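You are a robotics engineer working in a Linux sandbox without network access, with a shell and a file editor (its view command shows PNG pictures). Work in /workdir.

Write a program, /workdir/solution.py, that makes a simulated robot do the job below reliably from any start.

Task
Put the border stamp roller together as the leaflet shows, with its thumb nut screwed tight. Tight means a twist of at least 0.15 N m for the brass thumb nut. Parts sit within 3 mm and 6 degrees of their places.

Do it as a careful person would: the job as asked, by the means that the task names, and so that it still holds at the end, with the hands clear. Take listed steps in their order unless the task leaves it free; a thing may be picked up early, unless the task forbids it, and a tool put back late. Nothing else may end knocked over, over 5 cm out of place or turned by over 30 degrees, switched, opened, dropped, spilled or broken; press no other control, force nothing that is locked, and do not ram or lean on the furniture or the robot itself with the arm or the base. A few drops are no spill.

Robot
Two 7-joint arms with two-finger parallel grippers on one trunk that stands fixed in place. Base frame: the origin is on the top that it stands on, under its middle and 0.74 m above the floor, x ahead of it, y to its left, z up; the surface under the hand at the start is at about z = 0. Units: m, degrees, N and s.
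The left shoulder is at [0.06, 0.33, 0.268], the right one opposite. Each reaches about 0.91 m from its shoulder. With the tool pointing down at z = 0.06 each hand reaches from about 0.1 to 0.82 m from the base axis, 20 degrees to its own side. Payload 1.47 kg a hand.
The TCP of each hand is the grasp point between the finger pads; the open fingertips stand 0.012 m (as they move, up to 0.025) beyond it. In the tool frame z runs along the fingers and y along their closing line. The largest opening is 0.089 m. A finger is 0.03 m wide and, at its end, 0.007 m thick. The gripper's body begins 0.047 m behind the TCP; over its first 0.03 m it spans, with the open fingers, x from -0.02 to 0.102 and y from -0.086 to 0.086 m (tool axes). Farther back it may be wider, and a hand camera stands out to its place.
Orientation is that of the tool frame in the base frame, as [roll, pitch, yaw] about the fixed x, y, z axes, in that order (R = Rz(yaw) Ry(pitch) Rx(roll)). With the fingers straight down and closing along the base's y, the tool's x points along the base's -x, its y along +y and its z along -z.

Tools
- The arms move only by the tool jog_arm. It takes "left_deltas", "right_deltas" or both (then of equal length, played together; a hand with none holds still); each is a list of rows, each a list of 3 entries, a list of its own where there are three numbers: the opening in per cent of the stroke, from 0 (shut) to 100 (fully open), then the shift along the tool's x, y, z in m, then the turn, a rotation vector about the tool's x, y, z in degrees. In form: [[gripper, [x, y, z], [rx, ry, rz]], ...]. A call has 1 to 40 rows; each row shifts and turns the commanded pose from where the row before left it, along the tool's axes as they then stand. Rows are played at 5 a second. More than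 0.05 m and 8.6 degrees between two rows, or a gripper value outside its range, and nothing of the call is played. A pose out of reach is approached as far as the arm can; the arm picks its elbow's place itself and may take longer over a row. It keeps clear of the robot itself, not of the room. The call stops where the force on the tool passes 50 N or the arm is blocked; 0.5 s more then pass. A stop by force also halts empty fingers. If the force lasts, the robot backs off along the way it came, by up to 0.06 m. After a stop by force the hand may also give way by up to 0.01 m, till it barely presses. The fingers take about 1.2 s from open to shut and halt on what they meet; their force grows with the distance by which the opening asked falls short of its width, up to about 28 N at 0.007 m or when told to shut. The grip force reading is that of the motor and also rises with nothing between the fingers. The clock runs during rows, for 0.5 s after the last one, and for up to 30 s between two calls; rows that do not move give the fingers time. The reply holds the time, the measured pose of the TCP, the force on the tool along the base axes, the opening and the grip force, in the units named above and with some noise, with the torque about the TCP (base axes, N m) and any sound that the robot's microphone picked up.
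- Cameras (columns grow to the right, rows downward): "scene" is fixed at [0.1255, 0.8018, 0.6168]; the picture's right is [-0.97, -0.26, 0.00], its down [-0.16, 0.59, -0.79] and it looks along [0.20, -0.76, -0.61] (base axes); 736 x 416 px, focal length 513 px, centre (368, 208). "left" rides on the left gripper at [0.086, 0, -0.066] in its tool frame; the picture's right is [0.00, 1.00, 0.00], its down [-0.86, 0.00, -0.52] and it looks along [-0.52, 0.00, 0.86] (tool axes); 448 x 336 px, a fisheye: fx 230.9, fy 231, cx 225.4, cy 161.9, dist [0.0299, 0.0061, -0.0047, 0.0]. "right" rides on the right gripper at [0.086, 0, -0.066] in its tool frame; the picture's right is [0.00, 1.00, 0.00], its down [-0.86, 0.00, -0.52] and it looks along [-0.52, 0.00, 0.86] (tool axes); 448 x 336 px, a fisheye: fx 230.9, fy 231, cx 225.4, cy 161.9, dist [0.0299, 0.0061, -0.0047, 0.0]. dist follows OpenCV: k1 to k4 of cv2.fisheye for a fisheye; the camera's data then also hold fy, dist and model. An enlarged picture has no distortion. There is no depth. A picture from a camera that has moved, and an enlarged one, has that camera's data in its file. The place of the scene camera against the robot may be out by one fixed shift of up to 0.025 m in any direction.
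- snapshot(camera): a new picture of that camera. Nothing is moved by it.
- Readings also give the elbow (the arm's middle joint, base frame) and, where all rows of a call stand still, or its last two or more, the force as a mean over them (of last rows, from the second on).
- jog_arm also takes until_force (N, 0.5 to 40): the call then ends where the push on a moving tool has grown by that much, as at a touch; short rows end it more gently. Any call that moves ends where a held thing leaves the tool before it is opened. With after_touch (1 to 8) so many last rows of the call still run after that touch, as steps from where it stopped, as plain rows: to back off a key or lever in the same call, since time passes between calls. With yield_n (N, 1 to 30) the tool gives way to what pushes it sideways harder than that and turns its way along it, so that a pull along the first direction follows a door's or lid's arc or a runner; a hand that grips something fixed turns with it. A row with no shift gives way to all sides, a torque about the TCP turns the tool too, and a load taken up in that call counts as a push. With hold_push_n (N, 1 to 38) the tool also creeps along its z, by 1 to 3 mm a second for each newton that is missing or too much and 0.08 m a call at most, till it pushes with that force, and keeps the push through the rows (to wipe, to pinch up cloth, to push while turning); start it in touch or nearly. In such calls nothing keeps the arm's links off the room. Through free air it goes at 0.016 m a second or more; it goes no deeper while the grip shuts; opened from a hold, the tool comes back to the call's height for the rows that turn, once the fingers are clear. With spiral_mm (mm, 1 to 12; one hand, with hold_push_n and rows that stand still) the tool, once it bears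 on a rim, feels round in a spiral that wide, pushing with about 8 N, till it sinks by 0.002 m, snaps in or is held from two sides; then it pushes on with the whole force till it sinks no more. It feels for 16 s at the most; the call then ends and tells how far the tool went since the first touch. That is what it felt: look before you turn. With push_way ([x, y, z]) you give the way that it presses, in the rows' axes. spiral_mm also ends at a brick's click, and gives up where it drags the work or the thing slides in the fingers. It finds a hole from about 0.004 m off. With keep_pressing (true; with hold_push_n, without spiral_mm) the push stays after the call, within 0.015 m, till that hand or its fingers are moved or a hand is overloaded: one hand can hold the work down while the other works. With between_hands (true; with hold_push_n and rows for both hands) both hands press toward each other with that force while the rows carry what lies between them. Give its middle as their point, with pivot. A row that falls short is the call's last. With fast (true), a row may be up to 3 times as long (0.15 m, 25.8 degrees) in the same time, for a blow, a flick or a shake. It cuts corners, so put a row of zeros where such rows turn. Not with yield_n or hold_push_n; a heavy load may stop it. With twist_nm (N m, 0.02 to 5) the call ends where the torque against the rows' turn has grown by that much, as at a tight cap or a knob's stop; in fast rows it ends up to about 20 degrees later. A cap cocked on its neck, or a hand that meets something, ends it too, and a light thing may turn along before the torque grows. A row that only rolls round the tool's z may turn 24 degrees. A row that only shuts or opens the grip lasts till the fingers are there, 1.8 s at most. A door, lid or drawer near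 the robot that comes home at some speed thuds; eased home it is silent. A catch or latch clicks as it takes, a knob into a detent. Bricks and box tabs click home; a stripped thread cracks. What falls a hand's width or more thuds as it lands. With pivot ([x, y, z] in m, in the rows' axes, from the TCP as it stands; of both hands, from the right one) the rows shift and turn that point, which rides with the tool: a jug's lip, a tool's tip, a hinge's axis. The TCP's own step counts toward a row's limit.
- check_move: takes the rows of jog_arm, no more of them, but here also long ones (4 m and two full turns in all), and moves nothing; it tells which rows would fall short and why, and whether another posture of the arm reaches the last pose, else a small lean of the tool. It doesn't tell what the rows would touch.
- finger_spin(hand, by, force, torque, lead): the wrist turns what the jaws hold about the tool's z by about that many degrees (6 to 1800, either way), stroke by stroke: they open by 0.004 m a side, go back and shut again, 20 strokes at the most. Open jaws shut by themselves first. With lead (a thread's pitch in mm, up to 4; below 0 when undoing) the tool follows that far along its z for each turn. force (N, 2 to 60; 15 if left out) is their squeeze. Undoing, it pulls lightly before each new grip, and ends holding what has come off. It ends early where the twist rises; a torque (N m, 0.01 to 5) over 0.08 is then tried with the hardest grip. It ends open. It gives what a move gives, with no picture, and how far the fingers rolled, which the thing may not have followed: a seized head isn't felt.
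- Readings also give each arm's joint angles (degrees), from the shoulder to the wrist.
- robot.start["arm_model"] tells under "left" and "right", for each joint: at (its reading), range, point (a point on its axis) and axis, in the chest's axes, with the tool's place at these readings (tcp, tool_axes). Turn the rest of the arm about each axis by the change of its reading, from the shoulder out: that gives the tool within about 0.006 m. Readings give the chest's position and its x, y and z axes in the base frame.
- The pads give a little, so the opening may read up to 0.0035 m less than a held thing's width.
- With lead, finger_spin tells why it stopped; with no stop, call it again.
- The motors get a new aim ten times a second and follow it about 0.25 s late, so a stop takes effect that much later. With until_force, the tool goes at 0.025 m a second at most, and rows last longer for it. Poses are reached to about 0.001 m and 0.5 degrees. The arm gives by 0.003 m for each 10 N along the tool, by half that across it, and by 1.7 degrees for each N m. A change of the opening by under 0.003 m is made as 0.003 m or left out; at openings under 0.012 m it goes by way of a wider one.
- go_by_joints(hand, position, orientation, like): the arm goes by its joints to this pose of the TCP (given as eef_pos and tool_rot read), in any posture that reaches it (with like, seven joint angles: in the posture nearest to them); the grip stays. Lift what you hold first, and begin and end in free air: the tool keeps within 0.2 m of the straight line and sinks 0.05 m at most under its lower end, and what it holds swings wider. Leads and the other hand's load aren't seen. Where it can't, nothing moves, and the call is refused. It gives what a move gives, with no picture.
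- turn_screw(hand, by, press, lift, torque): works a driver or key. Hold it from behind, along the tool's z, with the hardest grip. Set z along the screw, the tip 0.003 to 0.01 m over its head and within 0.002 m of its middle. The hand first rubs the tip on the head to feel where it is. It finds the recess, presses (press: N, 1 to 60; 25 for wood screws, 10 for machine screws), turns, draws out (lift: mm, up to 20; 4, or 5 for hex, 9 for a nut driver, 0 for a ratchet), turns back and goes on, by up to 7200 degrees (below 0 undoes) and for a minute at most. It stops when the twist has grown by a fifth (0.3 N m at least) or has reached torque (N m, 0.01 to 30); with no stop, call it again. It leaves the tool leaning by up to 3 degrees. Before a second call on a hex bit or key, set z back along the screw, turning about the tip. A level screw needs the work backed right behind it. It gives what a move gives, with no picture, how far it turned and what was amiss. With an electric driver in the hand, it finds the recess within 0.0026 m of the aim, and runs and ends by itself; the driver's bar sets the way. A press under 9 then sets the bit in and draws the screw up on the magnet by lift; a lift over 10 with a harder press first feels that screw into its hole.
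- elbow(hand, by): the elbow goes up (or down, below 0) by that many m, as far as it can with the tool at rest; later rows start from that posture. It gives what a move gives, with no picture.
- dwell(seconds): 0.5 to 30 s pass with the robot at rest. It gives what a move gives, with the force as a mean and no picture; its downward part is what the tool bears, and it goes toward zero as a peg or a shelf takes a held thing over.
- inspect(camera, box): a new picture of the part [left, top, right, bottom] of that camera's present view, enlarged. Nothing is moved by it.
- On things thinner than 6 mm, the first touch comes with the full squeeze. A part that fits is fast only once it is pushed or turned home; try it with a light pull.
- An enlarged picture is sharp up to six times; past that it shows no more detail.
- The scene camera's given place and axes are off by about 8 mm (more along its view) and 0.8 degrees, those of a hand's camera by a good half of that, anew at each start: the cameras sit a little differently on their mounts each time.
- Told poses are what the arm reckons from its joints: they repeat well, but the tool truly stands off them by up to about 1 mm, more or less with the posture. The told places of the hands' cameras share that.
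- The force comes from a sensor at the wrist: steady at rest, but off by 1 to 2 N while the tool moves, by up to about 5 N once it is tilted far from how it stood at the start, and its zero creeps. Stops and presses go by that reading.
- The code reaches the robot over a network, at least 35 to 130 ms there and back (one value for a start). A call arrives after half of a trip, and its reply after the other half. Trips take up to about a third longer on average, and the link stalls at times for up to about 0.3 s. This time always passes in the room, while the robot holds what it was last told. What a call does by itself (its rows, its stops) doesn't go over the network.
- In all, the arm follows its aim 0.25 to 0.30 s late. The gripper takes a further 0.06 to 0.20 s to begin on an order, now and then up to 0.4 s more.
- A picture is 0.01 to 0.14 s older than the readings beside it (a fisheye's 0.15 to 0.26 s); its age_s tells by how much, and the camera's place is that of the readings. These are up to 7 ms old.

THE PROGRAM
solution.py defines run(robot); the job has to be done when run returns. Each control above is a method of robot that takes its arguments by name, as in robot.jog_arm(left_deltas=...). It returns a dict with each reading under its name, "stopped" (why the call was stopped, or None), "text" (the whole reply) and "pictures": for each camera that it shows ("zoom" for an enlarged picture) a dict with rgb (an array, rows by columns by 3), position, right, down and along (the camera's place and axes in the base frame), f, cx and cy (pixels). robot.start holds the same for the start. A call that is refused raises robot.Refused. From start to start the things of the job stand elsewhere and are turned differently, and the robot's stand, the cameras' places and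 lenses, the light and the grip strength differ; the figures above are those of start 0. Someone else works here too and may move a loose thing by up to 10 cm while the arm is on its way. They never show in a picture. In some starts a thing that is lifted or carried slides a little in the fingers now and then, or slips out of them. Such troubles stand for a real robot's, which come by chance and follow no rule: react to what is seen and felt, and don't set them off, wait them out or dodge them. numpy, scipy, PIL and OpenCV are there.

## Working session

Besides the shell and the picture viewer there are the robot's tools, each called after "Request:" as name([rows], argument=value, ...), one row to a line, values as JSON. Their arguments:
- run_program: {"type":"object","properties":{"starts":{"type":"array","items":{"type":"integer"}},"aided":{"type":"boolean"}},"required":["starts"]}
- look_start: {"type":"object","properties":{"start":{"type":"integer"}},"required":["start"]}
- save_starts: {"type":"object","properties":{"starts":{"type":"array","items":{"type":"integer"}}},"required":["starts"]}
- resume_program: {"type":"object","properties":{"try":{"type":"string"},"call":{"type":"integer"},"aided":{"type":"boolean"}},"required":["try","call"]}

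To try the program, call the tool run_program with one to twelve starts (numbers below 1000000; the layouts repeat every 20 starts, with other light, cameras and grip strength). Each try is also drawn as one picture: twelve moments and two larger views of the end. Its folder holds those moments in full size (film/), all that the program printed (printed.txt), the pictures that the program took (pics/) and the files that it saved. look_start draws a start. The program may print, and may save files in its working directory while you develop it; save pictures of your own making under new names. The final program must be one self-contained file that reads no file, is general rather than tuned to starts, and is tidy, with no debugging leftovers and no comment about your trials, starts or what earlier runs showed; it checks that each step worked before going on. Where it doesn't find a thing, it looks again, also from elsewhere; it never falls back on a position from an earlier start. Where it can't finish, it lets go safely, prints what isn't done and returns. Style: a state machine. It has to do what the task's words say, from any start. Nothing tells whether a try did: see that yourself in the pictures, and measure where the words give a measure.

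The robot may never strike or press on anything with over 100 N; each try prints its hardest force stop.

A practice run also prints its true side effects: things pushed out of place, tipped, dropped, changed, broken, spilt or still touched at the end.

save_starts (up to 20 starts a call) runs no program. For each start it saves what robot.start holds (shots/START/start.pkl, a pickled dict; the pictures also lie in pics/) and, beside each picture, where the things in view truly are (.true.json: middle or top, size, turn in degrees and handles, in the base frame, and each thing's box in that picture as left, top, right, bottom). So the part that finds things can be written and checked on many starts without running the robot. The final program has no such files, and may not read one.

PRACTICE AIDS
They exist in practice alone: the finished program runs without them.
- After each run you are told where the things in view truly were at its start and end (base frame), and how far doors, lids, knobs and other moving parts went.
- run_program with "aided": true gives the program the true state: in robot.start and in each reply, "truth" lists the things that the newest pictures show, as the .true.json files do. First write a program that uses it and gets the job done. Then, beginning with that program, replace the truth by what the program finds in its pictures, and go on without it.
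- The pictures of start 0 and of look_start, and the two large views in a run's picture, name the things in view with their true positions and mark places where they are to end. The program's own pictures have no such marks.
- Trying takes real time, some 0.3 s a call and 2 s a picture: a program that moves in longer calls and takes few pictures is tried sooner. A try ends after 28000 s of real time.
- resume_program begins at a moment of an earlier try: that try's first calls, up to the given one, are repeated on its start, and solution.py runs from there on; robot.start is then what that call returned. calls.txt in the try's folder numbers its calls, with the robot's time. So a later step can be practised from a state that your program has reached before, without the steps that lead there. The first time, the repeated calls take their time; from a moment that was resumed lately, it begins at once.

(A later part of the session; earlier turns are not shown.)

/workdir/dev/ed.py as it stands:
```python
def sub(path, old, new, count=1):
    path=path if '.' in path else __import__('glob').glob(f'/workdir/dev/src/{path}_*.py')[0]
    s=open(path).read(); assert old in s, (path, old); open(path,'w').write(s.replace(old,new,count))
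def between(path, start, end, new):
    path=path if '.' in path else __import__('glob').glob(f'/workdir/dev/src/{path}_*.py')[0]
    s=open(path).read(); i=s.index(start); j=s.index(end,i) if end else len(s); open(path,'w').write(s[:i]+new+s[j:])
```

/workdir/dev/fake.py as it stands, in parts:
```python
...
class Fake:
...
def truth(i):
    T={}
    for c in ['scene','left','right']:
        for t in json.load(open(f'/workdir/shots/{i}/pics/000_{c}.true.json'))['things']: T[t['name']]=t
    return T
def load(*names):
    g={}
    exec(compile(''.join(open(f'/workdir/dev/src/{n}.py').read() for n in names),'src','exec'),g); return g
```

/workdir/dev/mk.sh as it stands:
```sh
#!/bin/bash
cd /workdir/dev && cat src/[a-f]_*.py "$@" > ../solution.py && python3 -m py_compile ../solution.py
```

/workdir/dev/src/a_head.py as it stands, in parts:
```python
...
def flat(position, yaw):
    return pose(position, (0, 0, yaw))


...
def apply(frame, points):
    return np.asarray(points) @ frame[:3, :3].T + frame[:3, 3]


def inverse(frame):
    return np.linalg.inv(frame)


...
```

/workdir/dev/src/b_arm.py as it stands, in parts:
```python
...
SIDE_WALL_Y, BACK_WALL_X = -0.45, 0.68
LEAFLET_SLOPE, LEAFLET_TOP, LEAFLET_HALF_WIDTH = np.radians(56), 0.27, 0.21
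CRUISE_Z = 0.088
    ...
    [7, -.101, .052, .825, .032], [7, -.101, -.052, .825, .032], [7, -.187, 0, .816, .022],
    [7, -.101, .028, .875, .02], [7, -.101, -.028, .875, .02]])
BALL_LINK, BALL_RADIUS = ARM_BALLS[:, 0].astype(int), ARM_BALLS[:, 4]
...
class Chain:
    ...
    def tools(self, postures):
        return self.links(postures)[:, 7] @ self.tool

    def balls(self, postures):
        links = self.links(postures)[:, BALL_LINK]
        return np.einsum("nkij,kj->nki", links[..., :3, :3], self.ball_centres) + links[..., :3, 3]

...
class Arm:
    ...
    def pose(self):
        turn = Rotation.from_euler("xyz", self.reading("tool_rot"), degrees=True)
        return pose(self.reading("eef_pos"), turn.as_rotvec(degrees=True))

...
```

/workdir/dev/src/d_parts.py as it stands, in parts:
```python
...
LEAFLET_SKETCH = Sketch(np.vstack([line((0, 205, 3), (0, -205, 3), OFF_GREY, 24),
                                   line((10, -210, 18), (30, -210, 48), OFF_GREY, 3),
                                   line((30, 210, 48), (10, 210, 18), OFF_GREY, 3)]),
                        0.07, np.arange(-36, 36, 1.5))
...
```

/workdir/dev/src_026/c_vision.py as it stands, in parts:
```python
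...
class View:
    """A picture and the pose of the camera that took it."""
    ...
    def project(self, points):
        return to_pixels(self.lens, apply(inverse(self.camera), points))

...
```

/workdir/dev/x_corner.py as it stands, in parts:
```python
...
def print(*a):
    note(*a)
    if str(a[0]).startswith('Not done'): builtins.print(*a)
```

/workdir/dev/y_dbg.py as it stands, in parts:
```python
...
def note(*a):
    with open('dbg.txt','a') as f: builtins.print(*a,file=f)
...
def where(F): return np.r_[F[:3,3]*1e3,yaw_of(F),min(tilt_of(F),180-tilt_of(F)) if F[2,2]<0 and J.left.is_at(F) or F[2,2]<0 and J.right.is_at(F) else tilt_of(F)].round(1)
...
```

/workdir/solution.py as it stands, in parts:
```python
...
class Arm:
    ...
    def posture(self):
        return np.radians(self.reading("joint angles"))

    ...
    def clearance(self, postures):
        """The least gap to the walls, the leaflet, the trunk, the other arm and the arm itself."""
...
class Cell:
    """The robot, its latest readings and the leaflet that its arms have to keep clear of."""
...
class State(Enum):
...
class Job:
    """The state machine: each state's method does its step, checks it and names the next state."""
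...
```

```bash
cd /workdir/runs/030_start92; grep -v "^    v[0-9]* \(tray\|pink\|teal\|spacer\)" dbg.txt | cut -c1-200 | sed -n '/FETCH fitted=3/,$p' | head -150; cat printed.txt | tail -5
```

```text
[739] FETCH fitted=3
    v197 side plate 1.00 at [ 297.4 -116.    14.4   85.7    0. ] d [-0.6  2.   2.6  0.1]  true [ 297. -116.   14.] -94.0 0
      [754] left jog_arm 10 {'until_force': 4.0} [ 297.2 -116.2   37.7  -94.6    0.2] F [-0.3 -0.1  0.1] Tz 0.02 w 38.0  
      [756] left jog_arm 1 {} [ 297.2 -116.3   37.8  -94.6    0.1] F [-0.2 -0.1  0.1] Tz 0.01 w 22.0  
      [767] left go_by_joints 0 {} [298.6 361.9  88.   67.5   0.2] F [ 0.  -0.3 -0.2] Tz 0.02 w 0.0 stopped (left hand): the held thing left the tool; the commanded pose  
Fit: stopped (left hand): the held thing left the tool; the commanded pose is now the measured one.
[767] RECOVER fitted=3
[770] SURVEY fitted=3
    v200 roller 0.80 at [253.  191.1   0.5 -65.1   0. ] d [-1.  -4.9 -0.   2.9] 
    v201 side plate 1.00 at [300.3 364.7   9.   74.2   0. ] d [-1.2 -0.7  1.   2.2]  true [299. 365.   6.] 74.0 0
    v202 thumb nut 0.97 at [ 220.6 -142.7    5.2    3.6    0. ] d [ 0.6 -2.7 -2.8  3.6]  true [ 218. -144.    6.] -94.0 0
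[781] FETCH fitted=3
    v203 side plate 0.99 at [299.3 364.7   6.5  74.2   0. ] d [-0.2  1.  -2.5 -0. ]  true [299. 365.   6.] 74.0 0
      [797] left jog_arm 12 {'until_force': 4.0} [ 294.   344.6   33.1 -105.6    0.2] F [-0.1 -0.5  0.3] Tz 0.0 w 32.0 stopped in row 12 (left hand): the force on the tool changed by as muc 
      [799] left jog_arm 1 {} [ 294.2  344.8   34.4 -105.6    0.2] F [0.2 0.5 0.9] Tz 0.01 w 0.0  
Fetch: the left hand has no proper hold of the side plate.
[799] RECOVER fitted=3
[804] SURVEY fitted=3
    v206 roller 0.80 at [253.2 190.8   0.5 -65.2   0. ] d [-0.7 -4.9 -0.   2.8] 
    v207 side plate 1.00 at [281.1 370.5   7.7  74.4   0. ] d [-1.7  0.6 -0.3 -3.6]  true [279. 370.   6.] 74.0 0
    v208 thumb nut 0.98 at [ 220.3 -143.1    5.3    3.5    0. ] d [ 0.3 -3.1 -2.7  3.5]  true [ 218. -144.    6.] -94.0 0
[813] FETCH fitted=3
    v209 side plate 1.00 at [279.7 370.6   6.6  74.5   0. ] d [-0.3  1.4 -1.2  0.1]  true [279. 370.   6.] 74.0 0
      [829] left jog_arm 12 {'until_force': 4.0} [ 279.9  370.3   31.1 -105.6    0.1] F [ 0.4 -0.2  0.4] Tz 0.03 w 30.8 stopped in row 12 (left hand): the force on the tool changed by as muc 
      [831] left jog_arm 1 {} [ 279.6  370.1   31.9 -105.6    0.2] F [ 0.4 -0.2 -0.1] Tz 0.02 w 22.0  
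[834] FIT fitted=3
      [836] left go_by_joints 0 {} [282.4 346.8  94.1 -84.3   0.4] F [ 0.3 -0.1 -0.3] Tz 0.02 w 0.0 stopped (left hand): the held thing left the tool; the commanded pose  
Fit: stopped (left hand): the held thing left the tool; the commanded pose is now the measured one.
[836] RECOVER fitted=3
[838] SURVEY fitted=3
    v212 roller 0.81 at [252.5 191.2   0.5 -65.2   0. ] d [-1.3 -5.4 -0.   2.8] 
    v213 side plate 0.48 at [286.8 350.2   7.7  90.    0. ] d [-1.8 -0.8 -0.3  0. ]  true [285. 348.  12.] 88.0 8
    v214 side plate 0.90 at [286.2 350.7  10.1  88.    7.7] d [-1.3 -0.2  2.1 -2. ]  true [285. 348.  12.] 88.0 8
    v215 thumb nut 0.97 at [ 220.  -142.6    5.3    3.6    0. ] d [-0.  -4.6 -2.7  3.6]  true [ 218. -144.    6.] -94.0 0
[847] FETCH fitted=3
    v216 side plate 0.98 at [284.8 348.5  11.4  87.9   7.8] d [-2.4  1.3  1.  -0. ]  true [285. 348.  12.] 88.0 8
      [864] left jog_arm 11 {'until_force': 4.0} [284.7 348.9  35.  -91.9   0.1] F [0.1 0.3 0.1] Tz 0.01 w 38.4  
      [865] left jog_arm 1 {} [284.8 349.   35.1 -91.9   0.1] F [0.1 0.2 0.3] Tz 0.02 w 22.0  
[868] FIT fitted=3
    v217 roller 0.89 at [251.4 189.5  -0.3 -65.2   0. ] d [ 1.1 -1.7 -0.8 -0.1] 
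    v218 side plate 0.73 at [261.4 165.9  62.6 -65.3   7.9] d [-0.1 -0.2 -1.3  0.2]  true [262. 166.  62.] -65.0 8
    v219 side plate 0.73 at [261.4 165.9  62.7 -65.3   7.9] d [-0.1 -0.2 -1.3  0.2]  true [262. 166.  62.] -65.0 8
    held [ -1.   -0.2 -24.9   0.3   7.9  -0. ]
      rel seat [-0.06 -0.47 19.27 -0.1 ] aim err [-0.43 -0.15 -0.05]
      [886] left jog_arm 21 {'until_force': 4.0} [261.8 168.4  59.  114.7   7.7] F [ 0.1 -0.2  0.6] Tz 0.02 w 22.0 stopped in row 21 (left hand): the force on the tool changed by as muc 
      rel seat [-0.13  0.2   1.57 -0.1 ] aim err [0.17 0.15 2.57]
[889] CHECK fitted=3
    v220 side plate 0.77 at [262.5 165.7  33.1 -65.4   0.2] d [ 0.2  0.  -5.5 -0.1]  true [262. 166.  33.] -65.0 0
    v221 side plate 0.76 at [262.5 165.7  33.2 -65.4   0.6] d [ 0.2  0.1 -5.5 -0.1]  true [262. 166.  33.] -65.0 0
    v222 roller 0.71 at [251.4 189.7   0.  -65.3   0. ] d [-0.2  0.1 -0.5 -0.1] 
The side plate is on.
[892] SURVEY fitted=4
    v225 roller 0.71 at [253.1 191.2   0.6 -65.3   0. ] d [-1.1 -4.9  0.1  2.7] 
    v226 thumb nut 0.96 at [ 220.4 -142.5    5.3    3.6    0. ] d [ 0.4 -4.5 -2.7  3.6]  true [ 218. -144.    6.] -94.0 0
[903] FETCH fitted=4
    v227 thumb nut 0.95 at [ 218.9 -144.     6.5    3.6    0. ] d [-1.7 -1.4  1.1  0.1]  true [ 218. -144.    6.] -94.0 0
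      [918] left jog_arm 11 {'until_force': 4.0} [ 218.8 -144.3   33.5  168.6    0.2] F [ 0.4 -0.2  0.1] Tz 0.03 w 40.0  
      [919] left jog_arm 1 {} [ 218.8 -144.3   33.6  168.6    0.2] F [0.3 0.  0.2] Tz 0.02 w 23.6  
      [931] left jog_arm 23 {'until_force': 3} [ 314.2 -169.9   33.6  -94.7    0.2] F [ 0.4 -0.5  0.3] Tz 0.03 w 23.6 stopped in row 20 (left hand): the force on the tool changed by as muc 
      [935] left jog_arm 1 {} [ 314.2 -169.    88.1  -94.7    0.2] F [-0.2  0.   0.1] Tz 0.02 w 0.0  
      [940] left jog_arm 10 {'until_force': 3} [ 307.7 -161.9   44.3 -139.5    0.1] F [-0.2  0.2  1. ] Tz 0.03 w 0.0 stopped in row 10 (left hand): the force on the tool changed by as muc 
      [943] left jog_arm 14 {'hold_push_n': 3} [ 324.8 -182.    44.2 -139.5    0.1] F [-1.5  1.6  3.3] Tz 0.02 w 0.0  
Fit: TEST DROP thumb nut corner.
[945] RECOVER fitted=4
[948] SURVEY fitted=4
    v230 roller 0.74 at [252.8 190.7   0.6 -65.3   0. ] d [-0.7 -5.3  0.1  2.7] 
    v231 thumb nut 0.96 at [ 331.8 -188.     6.5   -4.     0. ] d [ 1.8 -4.  -1.5 -4. ]  true [ 330. -189.    6.] 3.0 0
[956] FETCH fitted=4
    v232 thumb nut 0.86 at [ 330.1 -189.3    6.3   -4.4    0. ] d [-1.6 -1.4 -0.2 -0.3]  true [ 330. -189.    6.] 3.0 0
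    v233 thumb nut 0.86 at [ 330.1 -189.3    6.3   -4.3    0.2] d [-1.6 -1.4 -0.2 -0.3]  true [ 330. -189.    6.] 3.0 0
      [972] left jog_arm 11 {'until_force': 4.0} [ 324.1 -185.7   40.9  -34.1    0.2] F [-0.1  0.1  1. ] Tz 0.03 w 29.6 stopped in row 11 (left hand): the force on the tool changed by as muc 
Fetch: something is in the way of the left fingers.
[972] RECOVER fitted=4
[977] SURVEY fitted=4
    v236 roller 0.73 at [253.  191.2   0.7 -65.4   0. ] d [-1.1 -4.9  0.2  2.6] 
    v237 thumb nut 0.97 at [ 331.5 -188.1    6.4   -4.3    0. ] d [ 1.5 -4.1 -1.6 -4.3]  true [ 330. -190.    6.] 3.0 0
[986] FETCH fitted=4
    v238 thumb nut 0.93 at [ 330.5 -189.7    6.8   -4.4    0. ] d [-0.8 -1.6  0.4 -0.1]  true [ 330. -190.    6.] 3.0 0
      [1001] left jog_arm 11 {'until_force': 4.0} [ 330.5 -190.4   40.9 -139.3    0.1] F [0.4 0.6 1.2] Tz 0.02 w 29.6 stopped in row 11 (left hand): the force on the tool changed by as muc 
Fetch: something is in the way of the left fingers.
[1001] RECOVER fitted=4
[1005] SURVEY fitted=4
    v241 roller 0.75 at [253.  190.8   0.6 -65.3   0. ] d [-0.8 -5.1  0.1  2.7] 
    v242 thumb nut 0.97 at [ 331.8 -188.2    6.4   -4.2    0. ] d [ 1.8 -4.2 -1.6 -4.2]  true [ 330. -190.    6.] 3.0 0
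[1012] NUDGE fitted=4
    v243 thumb nut 0.95 at [ 330.6 -189.8    6.4   -4.4    0. ] d [-1.1 -1.7  0.  -0.2]  true [ 330. -190.    6.] 3.0 0
      [1024] left jog_arm 1 {} [ 331.9 -187.1   87.8  180.     0.1] F [ 0.6 -0.1 -0.1] Tz 0.02 w 0.0  
      [1028] left jog_arm 10 {'until_force': 3.0} [ 330.9 -189.7   44.4  180.     0.1] F [0.2 0.1 0.6] Tz 0.03 w 0.0 stopped in row 10 (left hand): the force on the tool changed by as muc 
      [1031] left jog_arm 12 {'hold_push_n': 3.0} [ 315.9 -174.7   44.3  179.9    0.1] F [ 0.8 -1.   2.6] Tz 0.02 w 0.0  
[1034] SURVEY fitted=4
    v246 roller 0.73 at [253.  191.3   0.7 -65.4   0. ] d [-1.2 -4.9  0.2  2.6] 
    v247 thumb nut 0.97 at [ 317.5 -174.2    5.8   -4.2    0. ] d [ 1.5 -4.2 -2.2 -4.2]  true [ 316. -175.    6.] 3.0 0
[1041] FETCH fitted=4
    v248 thumb nut 0.94 at [ 315.8 -175.5    6.2   -4.3    0. ] d [-1.5 -1.4  0.3 -0.1]  true [ 316. -175.    6.] 3.0 0
      [1057] left jog_arm 11 {'until_force': 4.0} [ 309.2 -167.2   34.   -49.1    0.2] F [0.2 0.3 0. ] Tz 0.02 w 36.0  
      [1059] left jog_arm 1 {} [ 308.6 -167.9   33.7  -49.1    0.2] F [ 0.2 -0.1  0. ] Tz 0.02 w 23.6  
[1062] FIT fitted=4
    v249 roller 0.71 at [251.5 189.4   0.4 -65.3   0. ] d [ 1.1 -2.2 -0.1  0. ] 
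    v250 thumb nut 0.77 at [247.  199.1  60.1 -65.5   0.1] d [ 0.4  0.5 -0.2 -0.2]  true [247. 199.  60.] -178.0 0
    v251 thumb nut 0.77 at [247.  199.1  60.1 -65.5   0.1] d [ 0.4  0.5 -0.2 -0.1]  true [247. 199.  60.] -178.0 0
    held [-10.7  -0.2 -27.9   0.1   0.2  -0. ]
      rel seat [ 0.5  -0.23  8.08 -0.16] aim err [ 0.07 -0.46 -0.47]
      [1075] left jog_arm 10 {'until_force': 4.0} [256.1 179.7  71.3 114.8   0.2] F [0.1 0.1 0.3] Tz 0.03 w 22.0 stopped in row 10 (left hand): the force on the tool changed by as muc 
      rel seat [ 0.1  -0.19 -0.04 -0.16] aim err [-0.13 -0.06  1.  ]
[1078] CHECK fitted=4
    v252 thumb nut 0.90 at [251.5 189.3  43.4 -65.5   0.2] d [ 0.1 -0.1 -6.  -0.2]  true [251. 190.  43.] -178.0 0
    v253 thumb nut 0.91 at [251.6 189.2  43.4 -50.5   0.6] d [ 0.2 -0.  -6.1 14.8]  true [251. 190.  43.] -178.0 0
    v254 roller 0.71 at [251.6 189.4   0.6 -65.3   0. ] d [0.  0.  0.1 0. ] 
The thumb nut is on.
```

View /workdir/runs/030_start92/film.png

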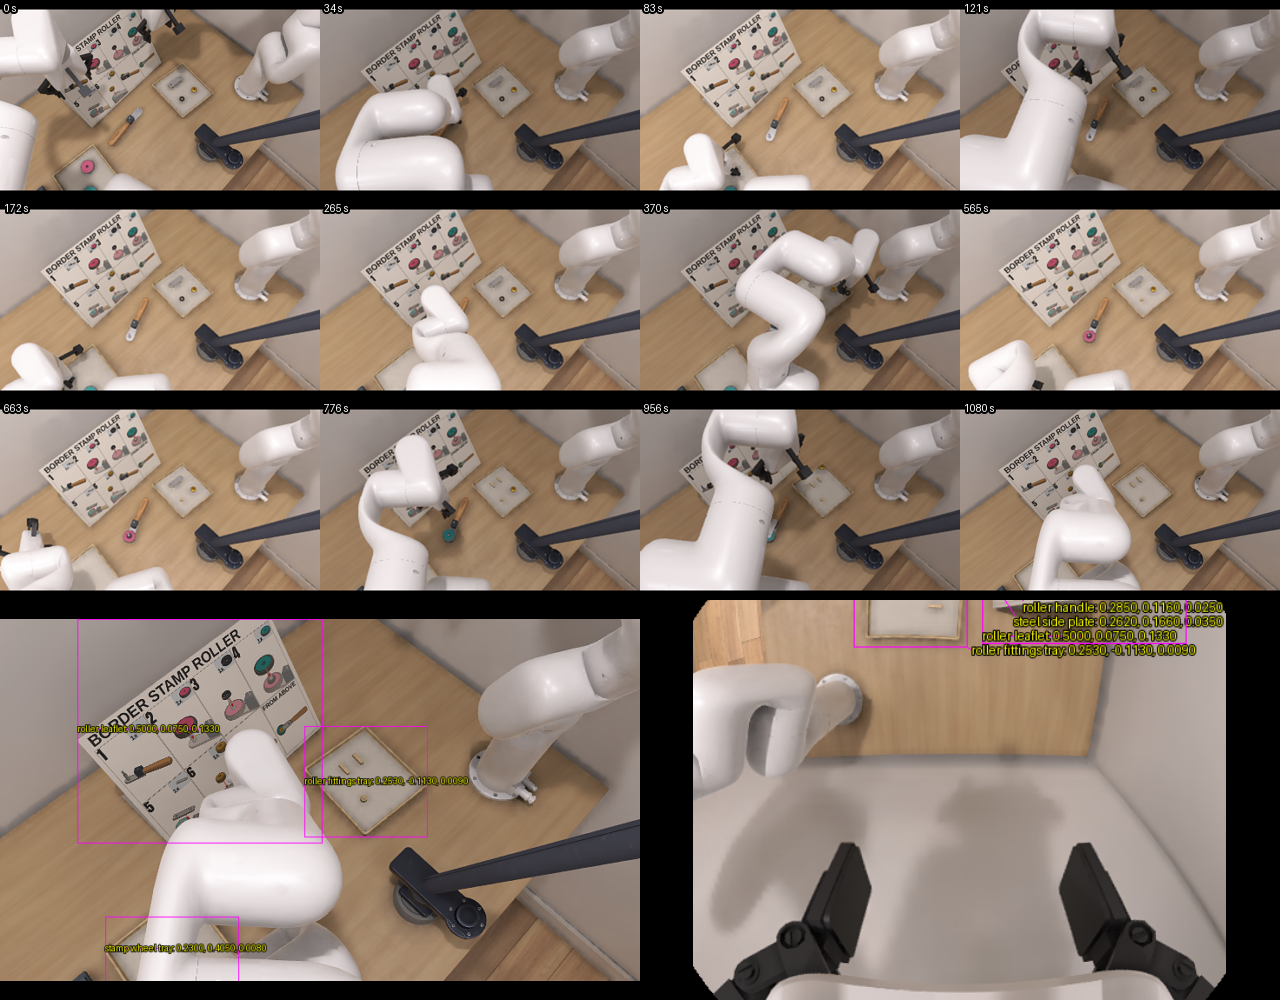

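```bash
cd /workdir/runs/030_start92; python3 - <<'E'
import pickle
L=pickle.load(open('log.pkl','rb'))
last=None
for i,l in enumerate(L):
    t=l['truth'].get('roller leaflet')
    if t and (t['centre'],t['yaw'])!=last:
        last=(t['centre'],t['yaw']); print(i+1,l['state'],l['tag'],l['fitted'],last)
E
grep -n "\[3[2-9][0-9]\]\|\[4[0-9][0-9]\]" dbg.txt | cut -c1-200 | head -40
```

```text
1 prepare fingers 0 ([0.496, 0.072, 0.133], -86.0)
153 fetch teal wheel 2 ([0.5, 0.075, 0.133], -87.0)
148:[320] RECOVER fitted=1
149:[323] SURVEY fitted=1
158:[332] FETCH fitted=1
161:      [348] left jog_arm 12 {'until_force': 4.0} [ 174.3 -172.    40.9 -150.1    0. ] F [-0.1  0.   0.5] Tz 0.01 w 28.4 stopped in row 12 (left hand): the force on the tool changed by as muc 
163:[348] RECOVER fitted=1
164:[353] SURVEY fitted=1
174:[360] FETCH fitted=1
177:      [377] left jog_arm 12 {'until_force': 4.0} [ 168.8 -177.2   41.2  180.     0.1] F [0.  1.  2.4] Tz 0.0 w 27.6 stopped in row 12 (left hand): the force on the tool changed by as muc 
179:[377] RECOVER fitted=1
180:[382] SURVEY fitted=1
190:[390] NUDGE fitted=1
193:      [402] left jog_arm 1 {} [ 174.8 -168.8   88.4  179.8    0.1] F [ 0.2 -0.2  0. ] Tz 0.02 w 0.0  
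194:      [406] left jog_arm 11 {'until_force': 3.0} [ 172.6 -172.    36.4  179.8    0.1] F [0.2 0.1 0.4] Tz 0.01 w 0.0 stopped in row 11 (left hand): the force on the tool changed by as muc 
195:      [409] left jog_arm 12 {'hold_push_n': 3.0} [ 191.5 -162.5   36.3  179.8    0.1] F [-1.3 -0.5  4. ] Tz 0.02 w 0.0  
196:[412] SURVEY fitted=1
206:[420] FETCH fitted=1
209:      [436] left jog_arm 12 {'until_force': 4.0} [ 192.7 -161.    31.3 -150.     0.1] F [ 0.1 -0.1 -0.1] Tz 0.02 w 32.4  
210:      [438] left jog_arm 1 {} [ 192.8 -161.2   31.6 -150.     0.1] F [ 0.3 -0.1  0.5] Tz 0.02 w 21.6  
211:[441] FIT fitted=1
217:      [458] left jog_arm 37 {'until_force': 4.0} [255.3 180.7  57.7 114.7   0.1] F [0.2 0.  0. ] Tz 0.02 w 21.2 stopped in row 23 (left hand): the force on the tool changed by as muc 
219:      [463] left jog_arm 20 {'hold_push_n': 3.0} [255.8 180.5  41.5 114.9   0.1] F [-0.6  0.   3.3] Tz 0.03 w 21.2  
220:[466] CHECK fitted=1
225:[469] SURVEY fitted=2
233:[480] FETCH fitted=2
```

```bash
cd /workdir/runs/030_start92; sed -n 218,240p dbg.txt | cut -c1-200; head -3 calls.txt | cut -c1-300; awk '{print}' calls.txt | grep -n "4[6-9][0-9]\.[0-9]" | cut -c1-330 | head -30
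```

```text
      rel seat [-0.32  0.31 16.44 -0.23] aim err [ 0.12  0.36 17.42]
      [463] left jog_arm 20 {'hold_push_n': 3.0} [255.8 180.5  41.5 114.9   0.1] F [-0.6  0.   3.3] Tz 0.03 w 21.2  
[466] CHECK fitted=1
    v143 spacer 0.76 at [251.7 189.6  16.9 -65.1   0.3] d [ 0.6  0.9 -5.1  0. ]  true [251. 190.  16.] -109.0 0
    v144 spacer 0.79 at [251.7 189.6  16.9 -65.1   1. ] d [ 0.6  1.  -5.1  0. ]  true [251. 190.  16.] -109.0 0
    v145 roller 0.81 at [251.8 189.6   0.  -65.4   0. ] d [ 0.7  1.  -0.5 -0.3] 
The spacer is on.
[469] SURVEY fitted=2
    v146 tray 0.90 at [231.7 405.3  -0.   87.5   0. ] d [ 1.2  0.3 -0.   0.5] 
    v147 tray 0.96 at [ 254.4 -110.7   -0.    85.4    0. ] d [-0.7 -0.4 -0.   1.4] 
    v148 roller 0.74 at [253.2 191.1   0.5 -65.3   0. ] d [-0.9 -4.8 -0.   2.7] 
    v149 teal wheel 1.00 at [192.5 427.6   6.9   0.    0. ] d [ 0.5  1.6 -1.1  0. ]  true [191. 427.   6.] -93.0 0
    v150 side plate 0.75 at [ 299.4 -115.5   12.9   85.6    0. ] d [2.5 0.9 4.9 1.6]  true [ 297. -116.   14.] -94.0 0
    v151 side plate 0.75 at [ 300.4 -117.     9.8   85.3    2.1] d [ 1.1 -0.3  1.8  1.3]  true [ 297. -116.   14.] -94.0 0
    v152 thumb nut 0.98 at [ 220.5 -142.8    5.3    3.6    0. ] d [ 0.5 -2.8 -2.7  3.6]  true [ 218. -144.    6.] -94.0 0
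[480] FETCH fitted=2
    v153 teal wheel 0.99 at [191.1 426.    5.9   0.    0.1] d [-1.4 -1.6 -1.   0. ]  true [191. 427.   6.] -93.0 0
      [503] left jog_arm 12 {'until_force': 4.0} [190.8 425.6  30.3 104.9   0.2] F [0.  0.2 0.3] Tz 0.02 w 67.6  
      [505] left jog_arm 1 {} [190.9 426.1  30.3 105.    0.2] F [-0.1 -0.1  0.4] Tz 0.02 w 51.6  
      [515] left jog_arm 23 {'until_force': 3} [178.9 451.1  30.4  87.6   0.2] F [-0.5 -0.2  0.4] Tz 0.02 w 51.6 stopped in row 21 (left hand): the force on the tool changed by as muc 
      [520] left jog_arm 1 {} [179.1 451.6  88.   87.7   0.2] F [-0.2  0.1  0.1] Tz 0.02 w 0.0  
      [525] left jog_arm 11 {'until_force': 3} [192.6 436.6  40.3  42.7   0.2] F [-0.3 -0.1  1.1] Tz 0.01 w 0.0 stopped in row 11 (left hand): the force on the tool changed by as muc 
      [528] left jog_arm 11 {'hold_push_n': 3} [180.3 451.4  40.2  42.6   0.1] F [ 0.3 -0.7  3.3] Tz 0.02 w 0.0  
1 2.0 s go_by_joints
2 3.1 s go_by_joints
3 4.2 s go_by_joints
359:359 462.9 s jog_arm
360:360 464.4 s jog_arm
361:361 466.2 s jog_arm
362:362 467.4 s go_by_joints
363:363 468.6 s dwell
364:364 468.7 s inspect
365:365 468.9 s inspect
366:366 470.6 s jog_arm
367:367 473.6 s go_by_joints
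368:368 476.4 s go_by_joints
369:369 478.5 s go_by_joints
370:370 479.7 s dwell
371:371 479.8 s snapshot
372:372 482.4 s inspect
373:373 482.8 s inspect
374:374 483.4 s inspect
375:375 483.7 s inspect
376:376 485.2 s go_by_joints
377:377 486.2 s go_by_joints
378:378 487.1 s go_by_joints
379:379 488.1 s go_by_joints
380:380 489.1 s go_by_joints
381:381 490.9 s go_by_joints
382:382 492.1 s go_by_joints
383:383 493.7 s go_by_joints
384:384 495.4 s go_by_joints
385:385 496.5 s go_by_joints
386:386 497.9 s jog_arm
387:387 499.1 s dwell
388:388 499.2 s inspect
```

```bash
cd /workdir/runs/030_start92; ls | grep -v "^v[0-9]"; ls film; ls pics | sed -n '1,10p'; ls pics | wc -l; cat /workdir/dev/fake.py | head -60
```

```text
calls.txt
dbg.txt
film
film.png
log.pkl
pics
printed.txt
solution.py
00_0s.png
01_34s.png
02_83s.png
03_121s.png
04_172s.png
05_265s.png
06_370s.png
07_565s.png
08_663s.png
09_776s.png
10_956s.png
11_1080s.png
000_left.json
000_left.png
000_right.json
000_right.png
000_scene.json
000_scene.png
014_left.json
014_left.png
015_zoom.json
015_zoom.png
370
import pickle,sys,json,time
import numpy as np
np.set_printoptions(precision=4,suppress=True,linewidth=200)
class Fake:
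    class Refused(Exception): pass
    def __init__(s,i): s.start=pickle.load(open(f'/workdir/shots/{i}/start.pkl','rb'))
def truth(i):
    T={}
    for c in ['scene','left','right']:
        for t in json.load(open(f'/workdir/shots/{i}/pics/000_{c}.true.json'))['things']: T[t['name']]=t
    return T
def load(*names):
    g={}
    exec(compile(''.join(open(f'/workdir/dev/src/{n}.py').read() for n in names),'src','exec'),g); return g
```

```bash
cd /workdir/dev; cat > x_watch.py <<'E'

_call2=Cell.call
def call2(self,control,**a):
    r=_call2(self,control,**a)
    if control=='go_by_joints' and J.bench.fitted==2 and a['hand']=='left':
        arm=self.left
        s=self.robot.snapshot(camera='scene'); t=[t for t in s['truth'] if 'leaflet' in t['name']]
        note('   HOP',r['time_s'],'like',np.round(a['like']),'got',np.degrees(arm.posture).round(),'gap',arm.clearance(arm.posture[None]).round(3),where(arm.pose),[(x['centre'],x['yaw']) for x in t],'foot',where(self.leaflet_foot))
    return r
Cell.call=call2
_f2=Job.fit
Job.fit=lambda self: State.END if self.bench.fitted==2 else _f2(self)
E
./mk.sh y_dbg.py x_corner.py x_watch.py; diff <(cat src/[a-f]_*.py y_dbg.py x_corner.py) ../runs/030_start92/solution.py && echo same
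```

```text
same
```

Request:
run_program(starts=[92], aided=true)

```text
start 92: the program ran to its end; ended at 508 s after 406 calls; force stops 0; side effects: br wheel ribs is still touched; picture: runs/031_start92/film.png
truly, at the start (base frame, m): roller handle middle [0.294, 0.172, 0.025], turned 100.0 degrees; pink stamp wheel middle [0.271, 0.378, 0.012], turned -93.0 degrees; black spacer middle [0.22, -0.075, 0.017], turned -94.0 degrees; teal stamp wheel middle [0.191, 0.427, 0.011], turned -93.0 degrees; steel side plate middle [0.297, -0.116, 0.016], turned -94.0 degrees; brass thumb nut middle [0.215, -0.145, 0.013], turned -94.0 degrees; roller leaflet middle [0.496, 0.072, 0.133], turned -86.0 degrees; roller fittings tray middle [0.252, -0.113, 0.009], turned -94.0 degrees; stamp wheel tray middle [0.23, 0.405, 0.008], turned -93.0 degrees
truly, at the end (base frame, m): roller handle middle [0.284, 0.117, 0.025], turned -65.0 degrees; pink stamp wheel middle [0.251, 0.191, 0.01], turned -40.0 degrees; black spacer middle [0.251, 0.19, 0.019], turned -71.0 degrees; teal stamp wheel middle [0.191, 0.426, 0.067], turned -92.0 degrees; steel side plate middle [0.297, -0.116, 0.016], turned -94.0 degrees; brass thumb nut middle [0.217, -0.144, 0.013], turned -93.0 degrees; stamp wheel tray middle [0.23, 0.405, 0.008], turned -93.0 degrees; iron type holder middle [0.29, 0.64, 0.011], turned -90.0 degrees
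```

```bash
cd /workdir/runs/031_start92; grep "HOP\|fitted=2" dbg.txt | cut -c1-260
```

```text
[469] SURVEY fitted=2
   HOP 473.9 like [ 23. -32.  21. 151.  13.  60.  37.] got [ 23. -32.  21. 151.  12.  60.  37.] gap [0.11] [275.7 110.3 190.1   2.2   0.2] [([0.496, 0.072, 0.133], -86.0)] foot [400.   64.    0.    4.5   0. ]
   HOP 476.8 like [ 35. -32.  11. 135.   6.  76. -66.] got [ 35. -32.  10. 135.   6.  76. -66.] gap [0.15] [ 272.7   91.9  292.  -108.1    0.2] [([0.496, 0.072, 0.133], -86.0)] foot [400.   64.    0.    4.5   0. ]
   HOP 479.1 like [  43.  -29.    5.  122.    2.   87. -133.] got [  44.  -29.    4.  122.    2.   87. -132.] gap [0.13] [ 269.8   80.3  360.  -179.9    0.2] [([0.496, 0.072, 0.133], -86.0)] foot [400.   64.    0.    4.5   0. ]
[480] FETCH fitted=2
   HOP 485.4 like [  42.  -20.    5.  131.    2.   75. -128.] got [  42.  -20.    4.  131.    2.   75. -127.] gap [0.15] [ 296.3   76.1  258.1 -172.6    6.1] [([0.496, 0.072, 0.133], -86.0)] foot [400.   64.    0.    4.5   0. ]
   HOP 486.4 like [  40.  -17.    4.  135.    3.   69. -124.] got [  41.  -17.    4.  135.    3.   69. -124.] gap [0.15] [ 304.4   80.4  217.  -166.3    7.6] [([0.496, 0.072, 0.133], -86.0)] foot [400.   64.    0.    4.5   0. ]
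   HOP 487.5 like [  39.  -15.    2.  138.    6.   64. -118.] got [  39.  -15.    2.  138.    6.   64. -118.] gap [0.14] [ 313.3   86.   189.1 -155.6    8.1] [([0.496, 0.072, 0.133], -86.0)] foot [400.   64.    0.    4.5   0. ]
   HOP 488.6 like [  38.  -15.   -1.  141.   11.   58. -111.] got [  36.  -15.    0.  142.   12.   58. -112.] gap [0.12] [ 327.    90.8  175.2 -141.1   10.4] [([0.496, 0.072, 0.133], -86.0)] foot [400.   64.    0.    4.5   0. ]
   HOP 489.7 like [  36.  -17.   -5.  144.   19.   51. -102.] got [  33.  -16.   -3.  144.   20.   52. -103.] gap [0.1] [ 352.5   97.3  178.4 -122.1   16.2] [([0.496, 0.072, 0.133], -86.0)] foot [400.   64.    0.    4.5   0. ]
   HOP 490.8 like [ 35. -20. -11. 147.  28.  45. -93.] got [ 33. -19.  -9. 146.  29.  45. -93.] gap [0.07] [387.8 110.9 196.  -99.4  25.4] [([0.496, 0.072, 0.133], -86.0)] foot [400.   64.    0.    4.5   0. ]
   HOP 492.4 like [ 33. -28. -23. 151.  51.  30. -73.] got [ 33. -28. -22. 151.  52.  30. -74.] gap [0.04] [470.1 190.2 256.2 -35.8  48. ] [([0.496, 0.072, 0.133], -86.0)] foot [400.   64.    0.    4.5   0. ]
   HOP 494.1 like [ 33. -37. -40. 156.  91.   2. -54.] got [ 30. -35. -38. 156.  92.   4. -54.] gap [0.07] [481.1 399.  235.9  59.8  58. ] [([0.5, 0.074, 0.133], -87.0)] foot [400.   64.    0.    4.5   0. ]
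   HOP 495.8 like [ 36. -36. -50. 161. 129. -34. -54.] got [ 36. -37. -50. 162. 129. -34. -54.] gap [0.09] [282.  452.7  98.3  98.3  19. ] [([0.5, 0.074, 0.133], -87.0)] foot [400.   64.    0.    4.5   0. ]
   HOP 496.9 like [ 37. -34. -53. 163. 141. -46. -57.] got [ 38. -35. -53. 163. 141. -46. -56.] gap [0.04] [191.9 426.6  88.  104.8   0.1] [] foot [400.   64.    0.    4.5   0. ]
```

Request:
save_starts(starts=[92])

```text
shots/92: start.pkl, pics/000_scene.true.json, pics/000_right.true.json, pics/000_left.true.json
```

```bash
cd /workdir/dev; cat > t51.py <<'E'
from fake import *
g=load('a_head','b_arm','c_vision'); globals().update(g)
c=Cell(Fake(92)); a=c.left; c.leaflet_foot=flat((.4,.064,0),4.5)
T=truth(92); print({k:v for k,v in T['roller leaflet'].items()})
way=np.radians(np.linspace([33,-28,-22,151,52,30,-74],[30,-35,-38,156,92,4,-54],11))
b=a.chain.balls(way); x,y,z=b.transpose(2,0,1)
beyond,aside,_=apply(inverse(c.leaflet_foot),b).transpose(2,0,1)
lf=np.max([z*np.cos(LEAFLET_SLOPE)-beyond*np.sin(LEAFLET_SLOPE),z-LEAFLET_TOP,np.abs(aside)-LEAFLET_HALF_WIDTH],0)-BALL_RADIUS
print(lf.min(1),lf.argmin(1))
tl=a.chain.tools(way)
tips=np.array([apply(t,[(sx*.015,sy*.052,.012) for sx in(-1,1) for sy in(-1,1)]) for t in tl])
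beyond,aside,z=apply(inverse(c.leaflet_foot),tips).transpose(2,0,1)
print(np.max([z*np.cos(LEAFLET_SLOPE)-beyond*np.sin(LEAFLET_SLOPE),z-LEAFLET_TOP,np.abs(aside)-LEAFLET_HALF_WIDTH],0).min(1))
print(apply(inverse(tl[0]),b[0,-6:]))
E
python3 t51.py
```

```text
{'name': 'roller leaflet', 'centre': [0.496, 0.072, 0.133], 'size': [0.42, 0.193, 0.265], 'yaw': -86.0, 'tilt': 0, 'foot_top_z': [0.0, 0.265], 'box': [183, 96, 479, 322]}
[0.0451 0.039  0.0336 0.0289 0.025  0.0221 0.0356 0.0407 0.0379 0.0611 0.0733] [23 23 23 23 23 23 23 24 24 24 21]
[0.0339 0.0273 0.0214 0.0166 0.0187 0.0394 0.0556 0.0487 0.0429 0.0487 0.0728]
[[-0.0002 -0.     -0.1025]
 [-0.0002 -0.0521 -0.0575]
 [-0.0002  0.0519 -0.0575]
 [ 0.0858 -0.0001 -0.0665]
 [-0.0002 -0.0281 -0.0075]
 [-0.0002  0.0279 -0.0075]]
```

```bash
cd /workdir/dev; cat >> t51.py <<'E'
print(tl[:,:3,3])
import cv2
st=Fake(92).start
for cam in('scene',):
    p=st['pictures'][cam]; C=pose(p['position']); C[:3,:3]=np.transpose([p[k] for k in('right','down','along')])
    v=View(p,C); im=cv2.resize(p['rgb'][...,::-1],None,fx=2,fy=2)
    d=.265/np.tan(LEAFLET_SLOPE)
    P=apply(c.leaflet_foot,[(0,-.21,0),(0,.21,0),(d,.21,.265),(d,-.21,.265)])
    cv2.polylines(im,[(v.project(P)*2).astype(np.int32)],True,(0,255,0),1)
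    for k in range(4): cv2.polylines(im,[(v.project(tips[:,k])*2).astype(np.int32)],False,(0,0,255),1)
    cv2.imwrite('a.png',im)
E
python3 t51.py | tail -11
```

```text
[[0.467  0.1842 0.2581]
 [0.4774 0.2026 0.2625]
 [0.4863 0.2226 0.2656]
 [0.4933 0.2439 0.2671]
 [0.4983 0.2662 0.2671]
 [0.5011 0.2891 0.2654]
 [0.5017 0.3122 0.2619]
 [0.4999 0.3351 0.2568]
 [0.4959 0.3574 0.25  ]
 [0.4895 0.3787 0.2417]
 [0.481  0.3985 0.232 ]]
```

View /workdir/dev/a.png

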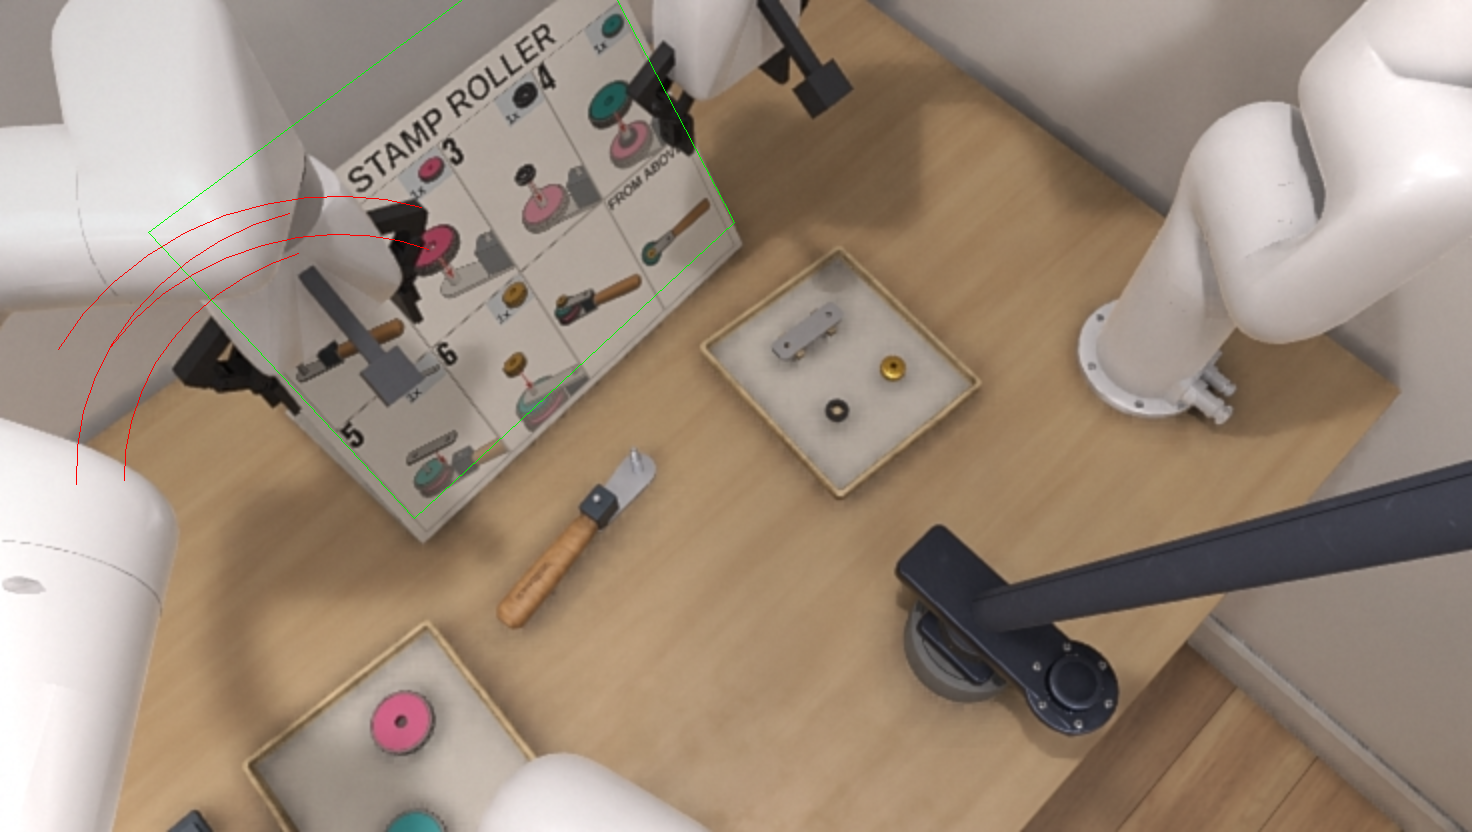

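```bash
cd /workdir/dev; cat > t52.py <<'E'
from fake import *
import cv2
g=load('a_head','b_arm','c_vision'); globals().update(g)
L=pickle.load(open('../runs/030_start92/log.pkl','rb'))
l=[l for l in L if l['tag']=='tray'][0]
v=View(l['pic'],l['camera']); S=3; im=cv2.resize(l['pic']['rgb'][...,::-1],None,fx=S,fy=S,interpolation=cv2.INTER_CUBIC)
foot=flat((.4,.064,0),4.5)
for sl,col in((56,(0,255,0)),(60,(0,0,255)),(65,(255,0,0))):
    d=.265/np.tan(np.radians(sl))
    C=np.array([(0,-.21,0),(0,.21,0),(d,.21,.265),(d,-.21,.265),(0,-.21,0)])
    P=apply(foot,np.vstack([np.linspace(C[k],C[k+1],20) for k in range(4)]))
    cv2.polylines(im,[((v.project(P)+.5)*S).astype(np.int32)],True,col,1)
cv2.imwrite('a.png',im)
E
python3 t52.py
```

```text
(no output)
```

View /workdir/dev/a.png

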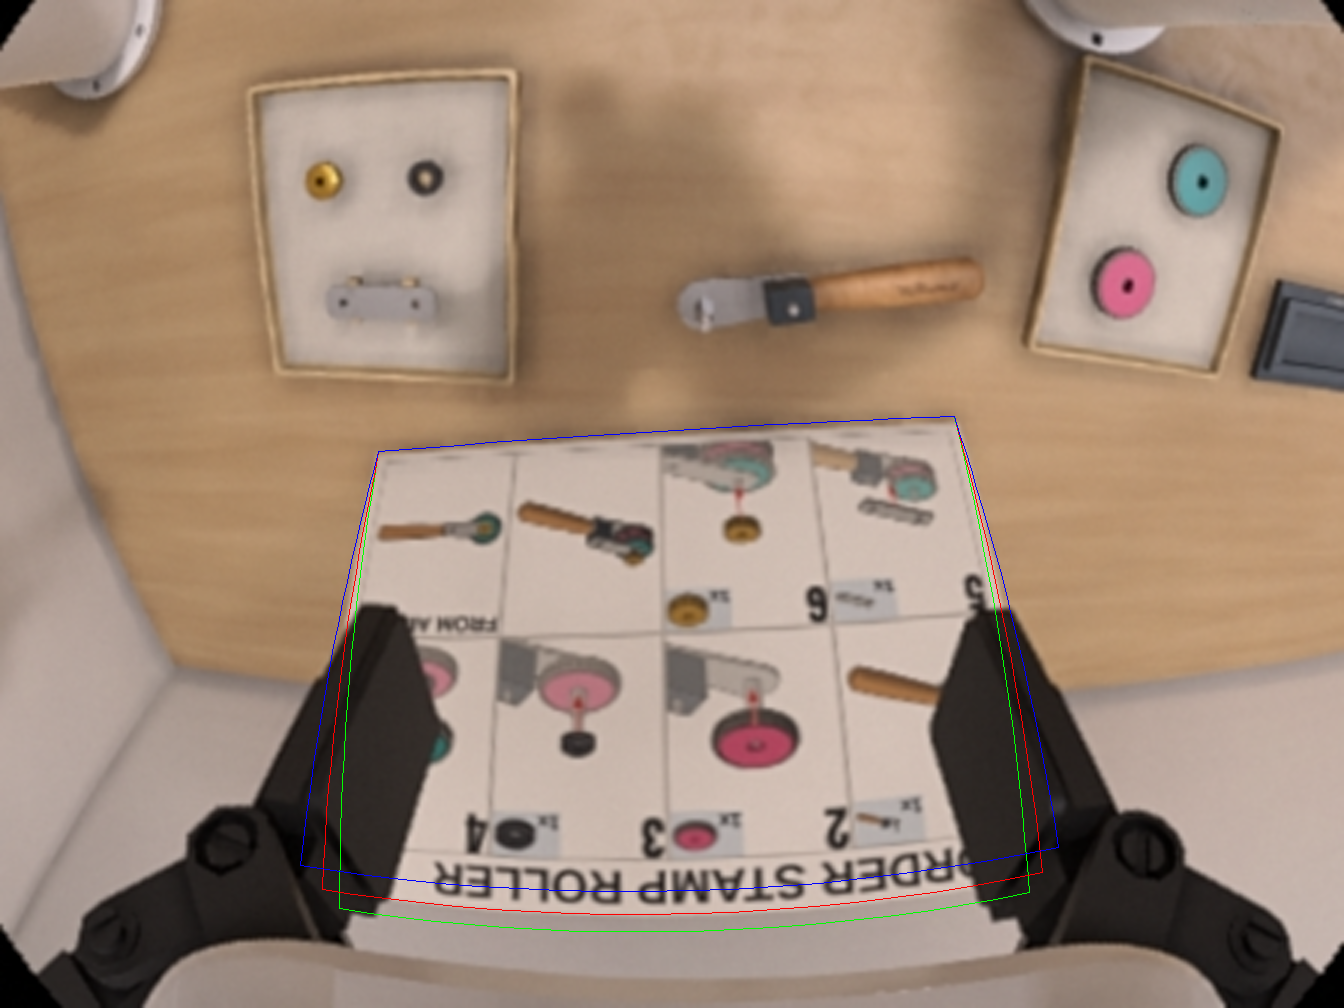

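```bash
cd /workdir/dev; cp -r src src_031; python3 - <<'E'
from ed import *
sub('b',"np.radians(56), 0.27, 0.21","np.radians(60), 0.27, 0.21")
sub('b',"[7, -.101, .028, .875, .02], [7, -.101, -.028, .875, .02]","[7, -.101, .036, .875, .026], [7, -.101, -.036, .875, .026]")
sub('d',"(30, -210, 48)","(28, -210, 48)")
sub('d',"(30, 210, 48)","(28, 210, 48)")
E
grep -ln "go_by_joints" t*.py; cat t37.py | head -70
```

```text
t26.py
src=open('t36.py').read().split('for k,d in tum')[0]; exec(src)
D=tum()
for l,w,tp,tt,c in [(21,9,(0.2,1.7,-1.3),(1.2,.2,-.8),.3),(21,9,(0.1,2.1,-1.9),(1.1,.1,-.9),.3),(24,7,(0.1,2.1,-1.9),(1.1,.1,-.9),.3),(20,12,(0.1,2.1,-1.9),(1.1,.1,-.9),.3),(20,12,(0.2,1.7,-1.3),(1.2,.2,-.8),.3),(20,12,(0.2,1.7,-1.3),(1.2,.2,-.8),.1),(20,12,(0.1,2.1,-1.9),(1.1,.1,-.9),.1),(21,9,(0.1,2.1,-1.9),(1.1,.1,-.9),.1)]:
    SK['pink wheel']=ridge(l,w,29,tp,c,15); SK['teal wheel']=ridge(l,w,29,tt,c,15); out=[]
    for k,d in D.items():
        for n in ('pink wheel','teal wheel'):
            T=d['wide'][-1]['truth']
            if 30<T[NAMES[n]]['tilt']<150: out+=[r[:2] if r[0]!='miss' else 'miss' for w_ in d['wide'] if (r:=evalone(k,w_,d['leaflet'],d['handle'],n,T))]
    print(l,w,tp,c,out)
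```

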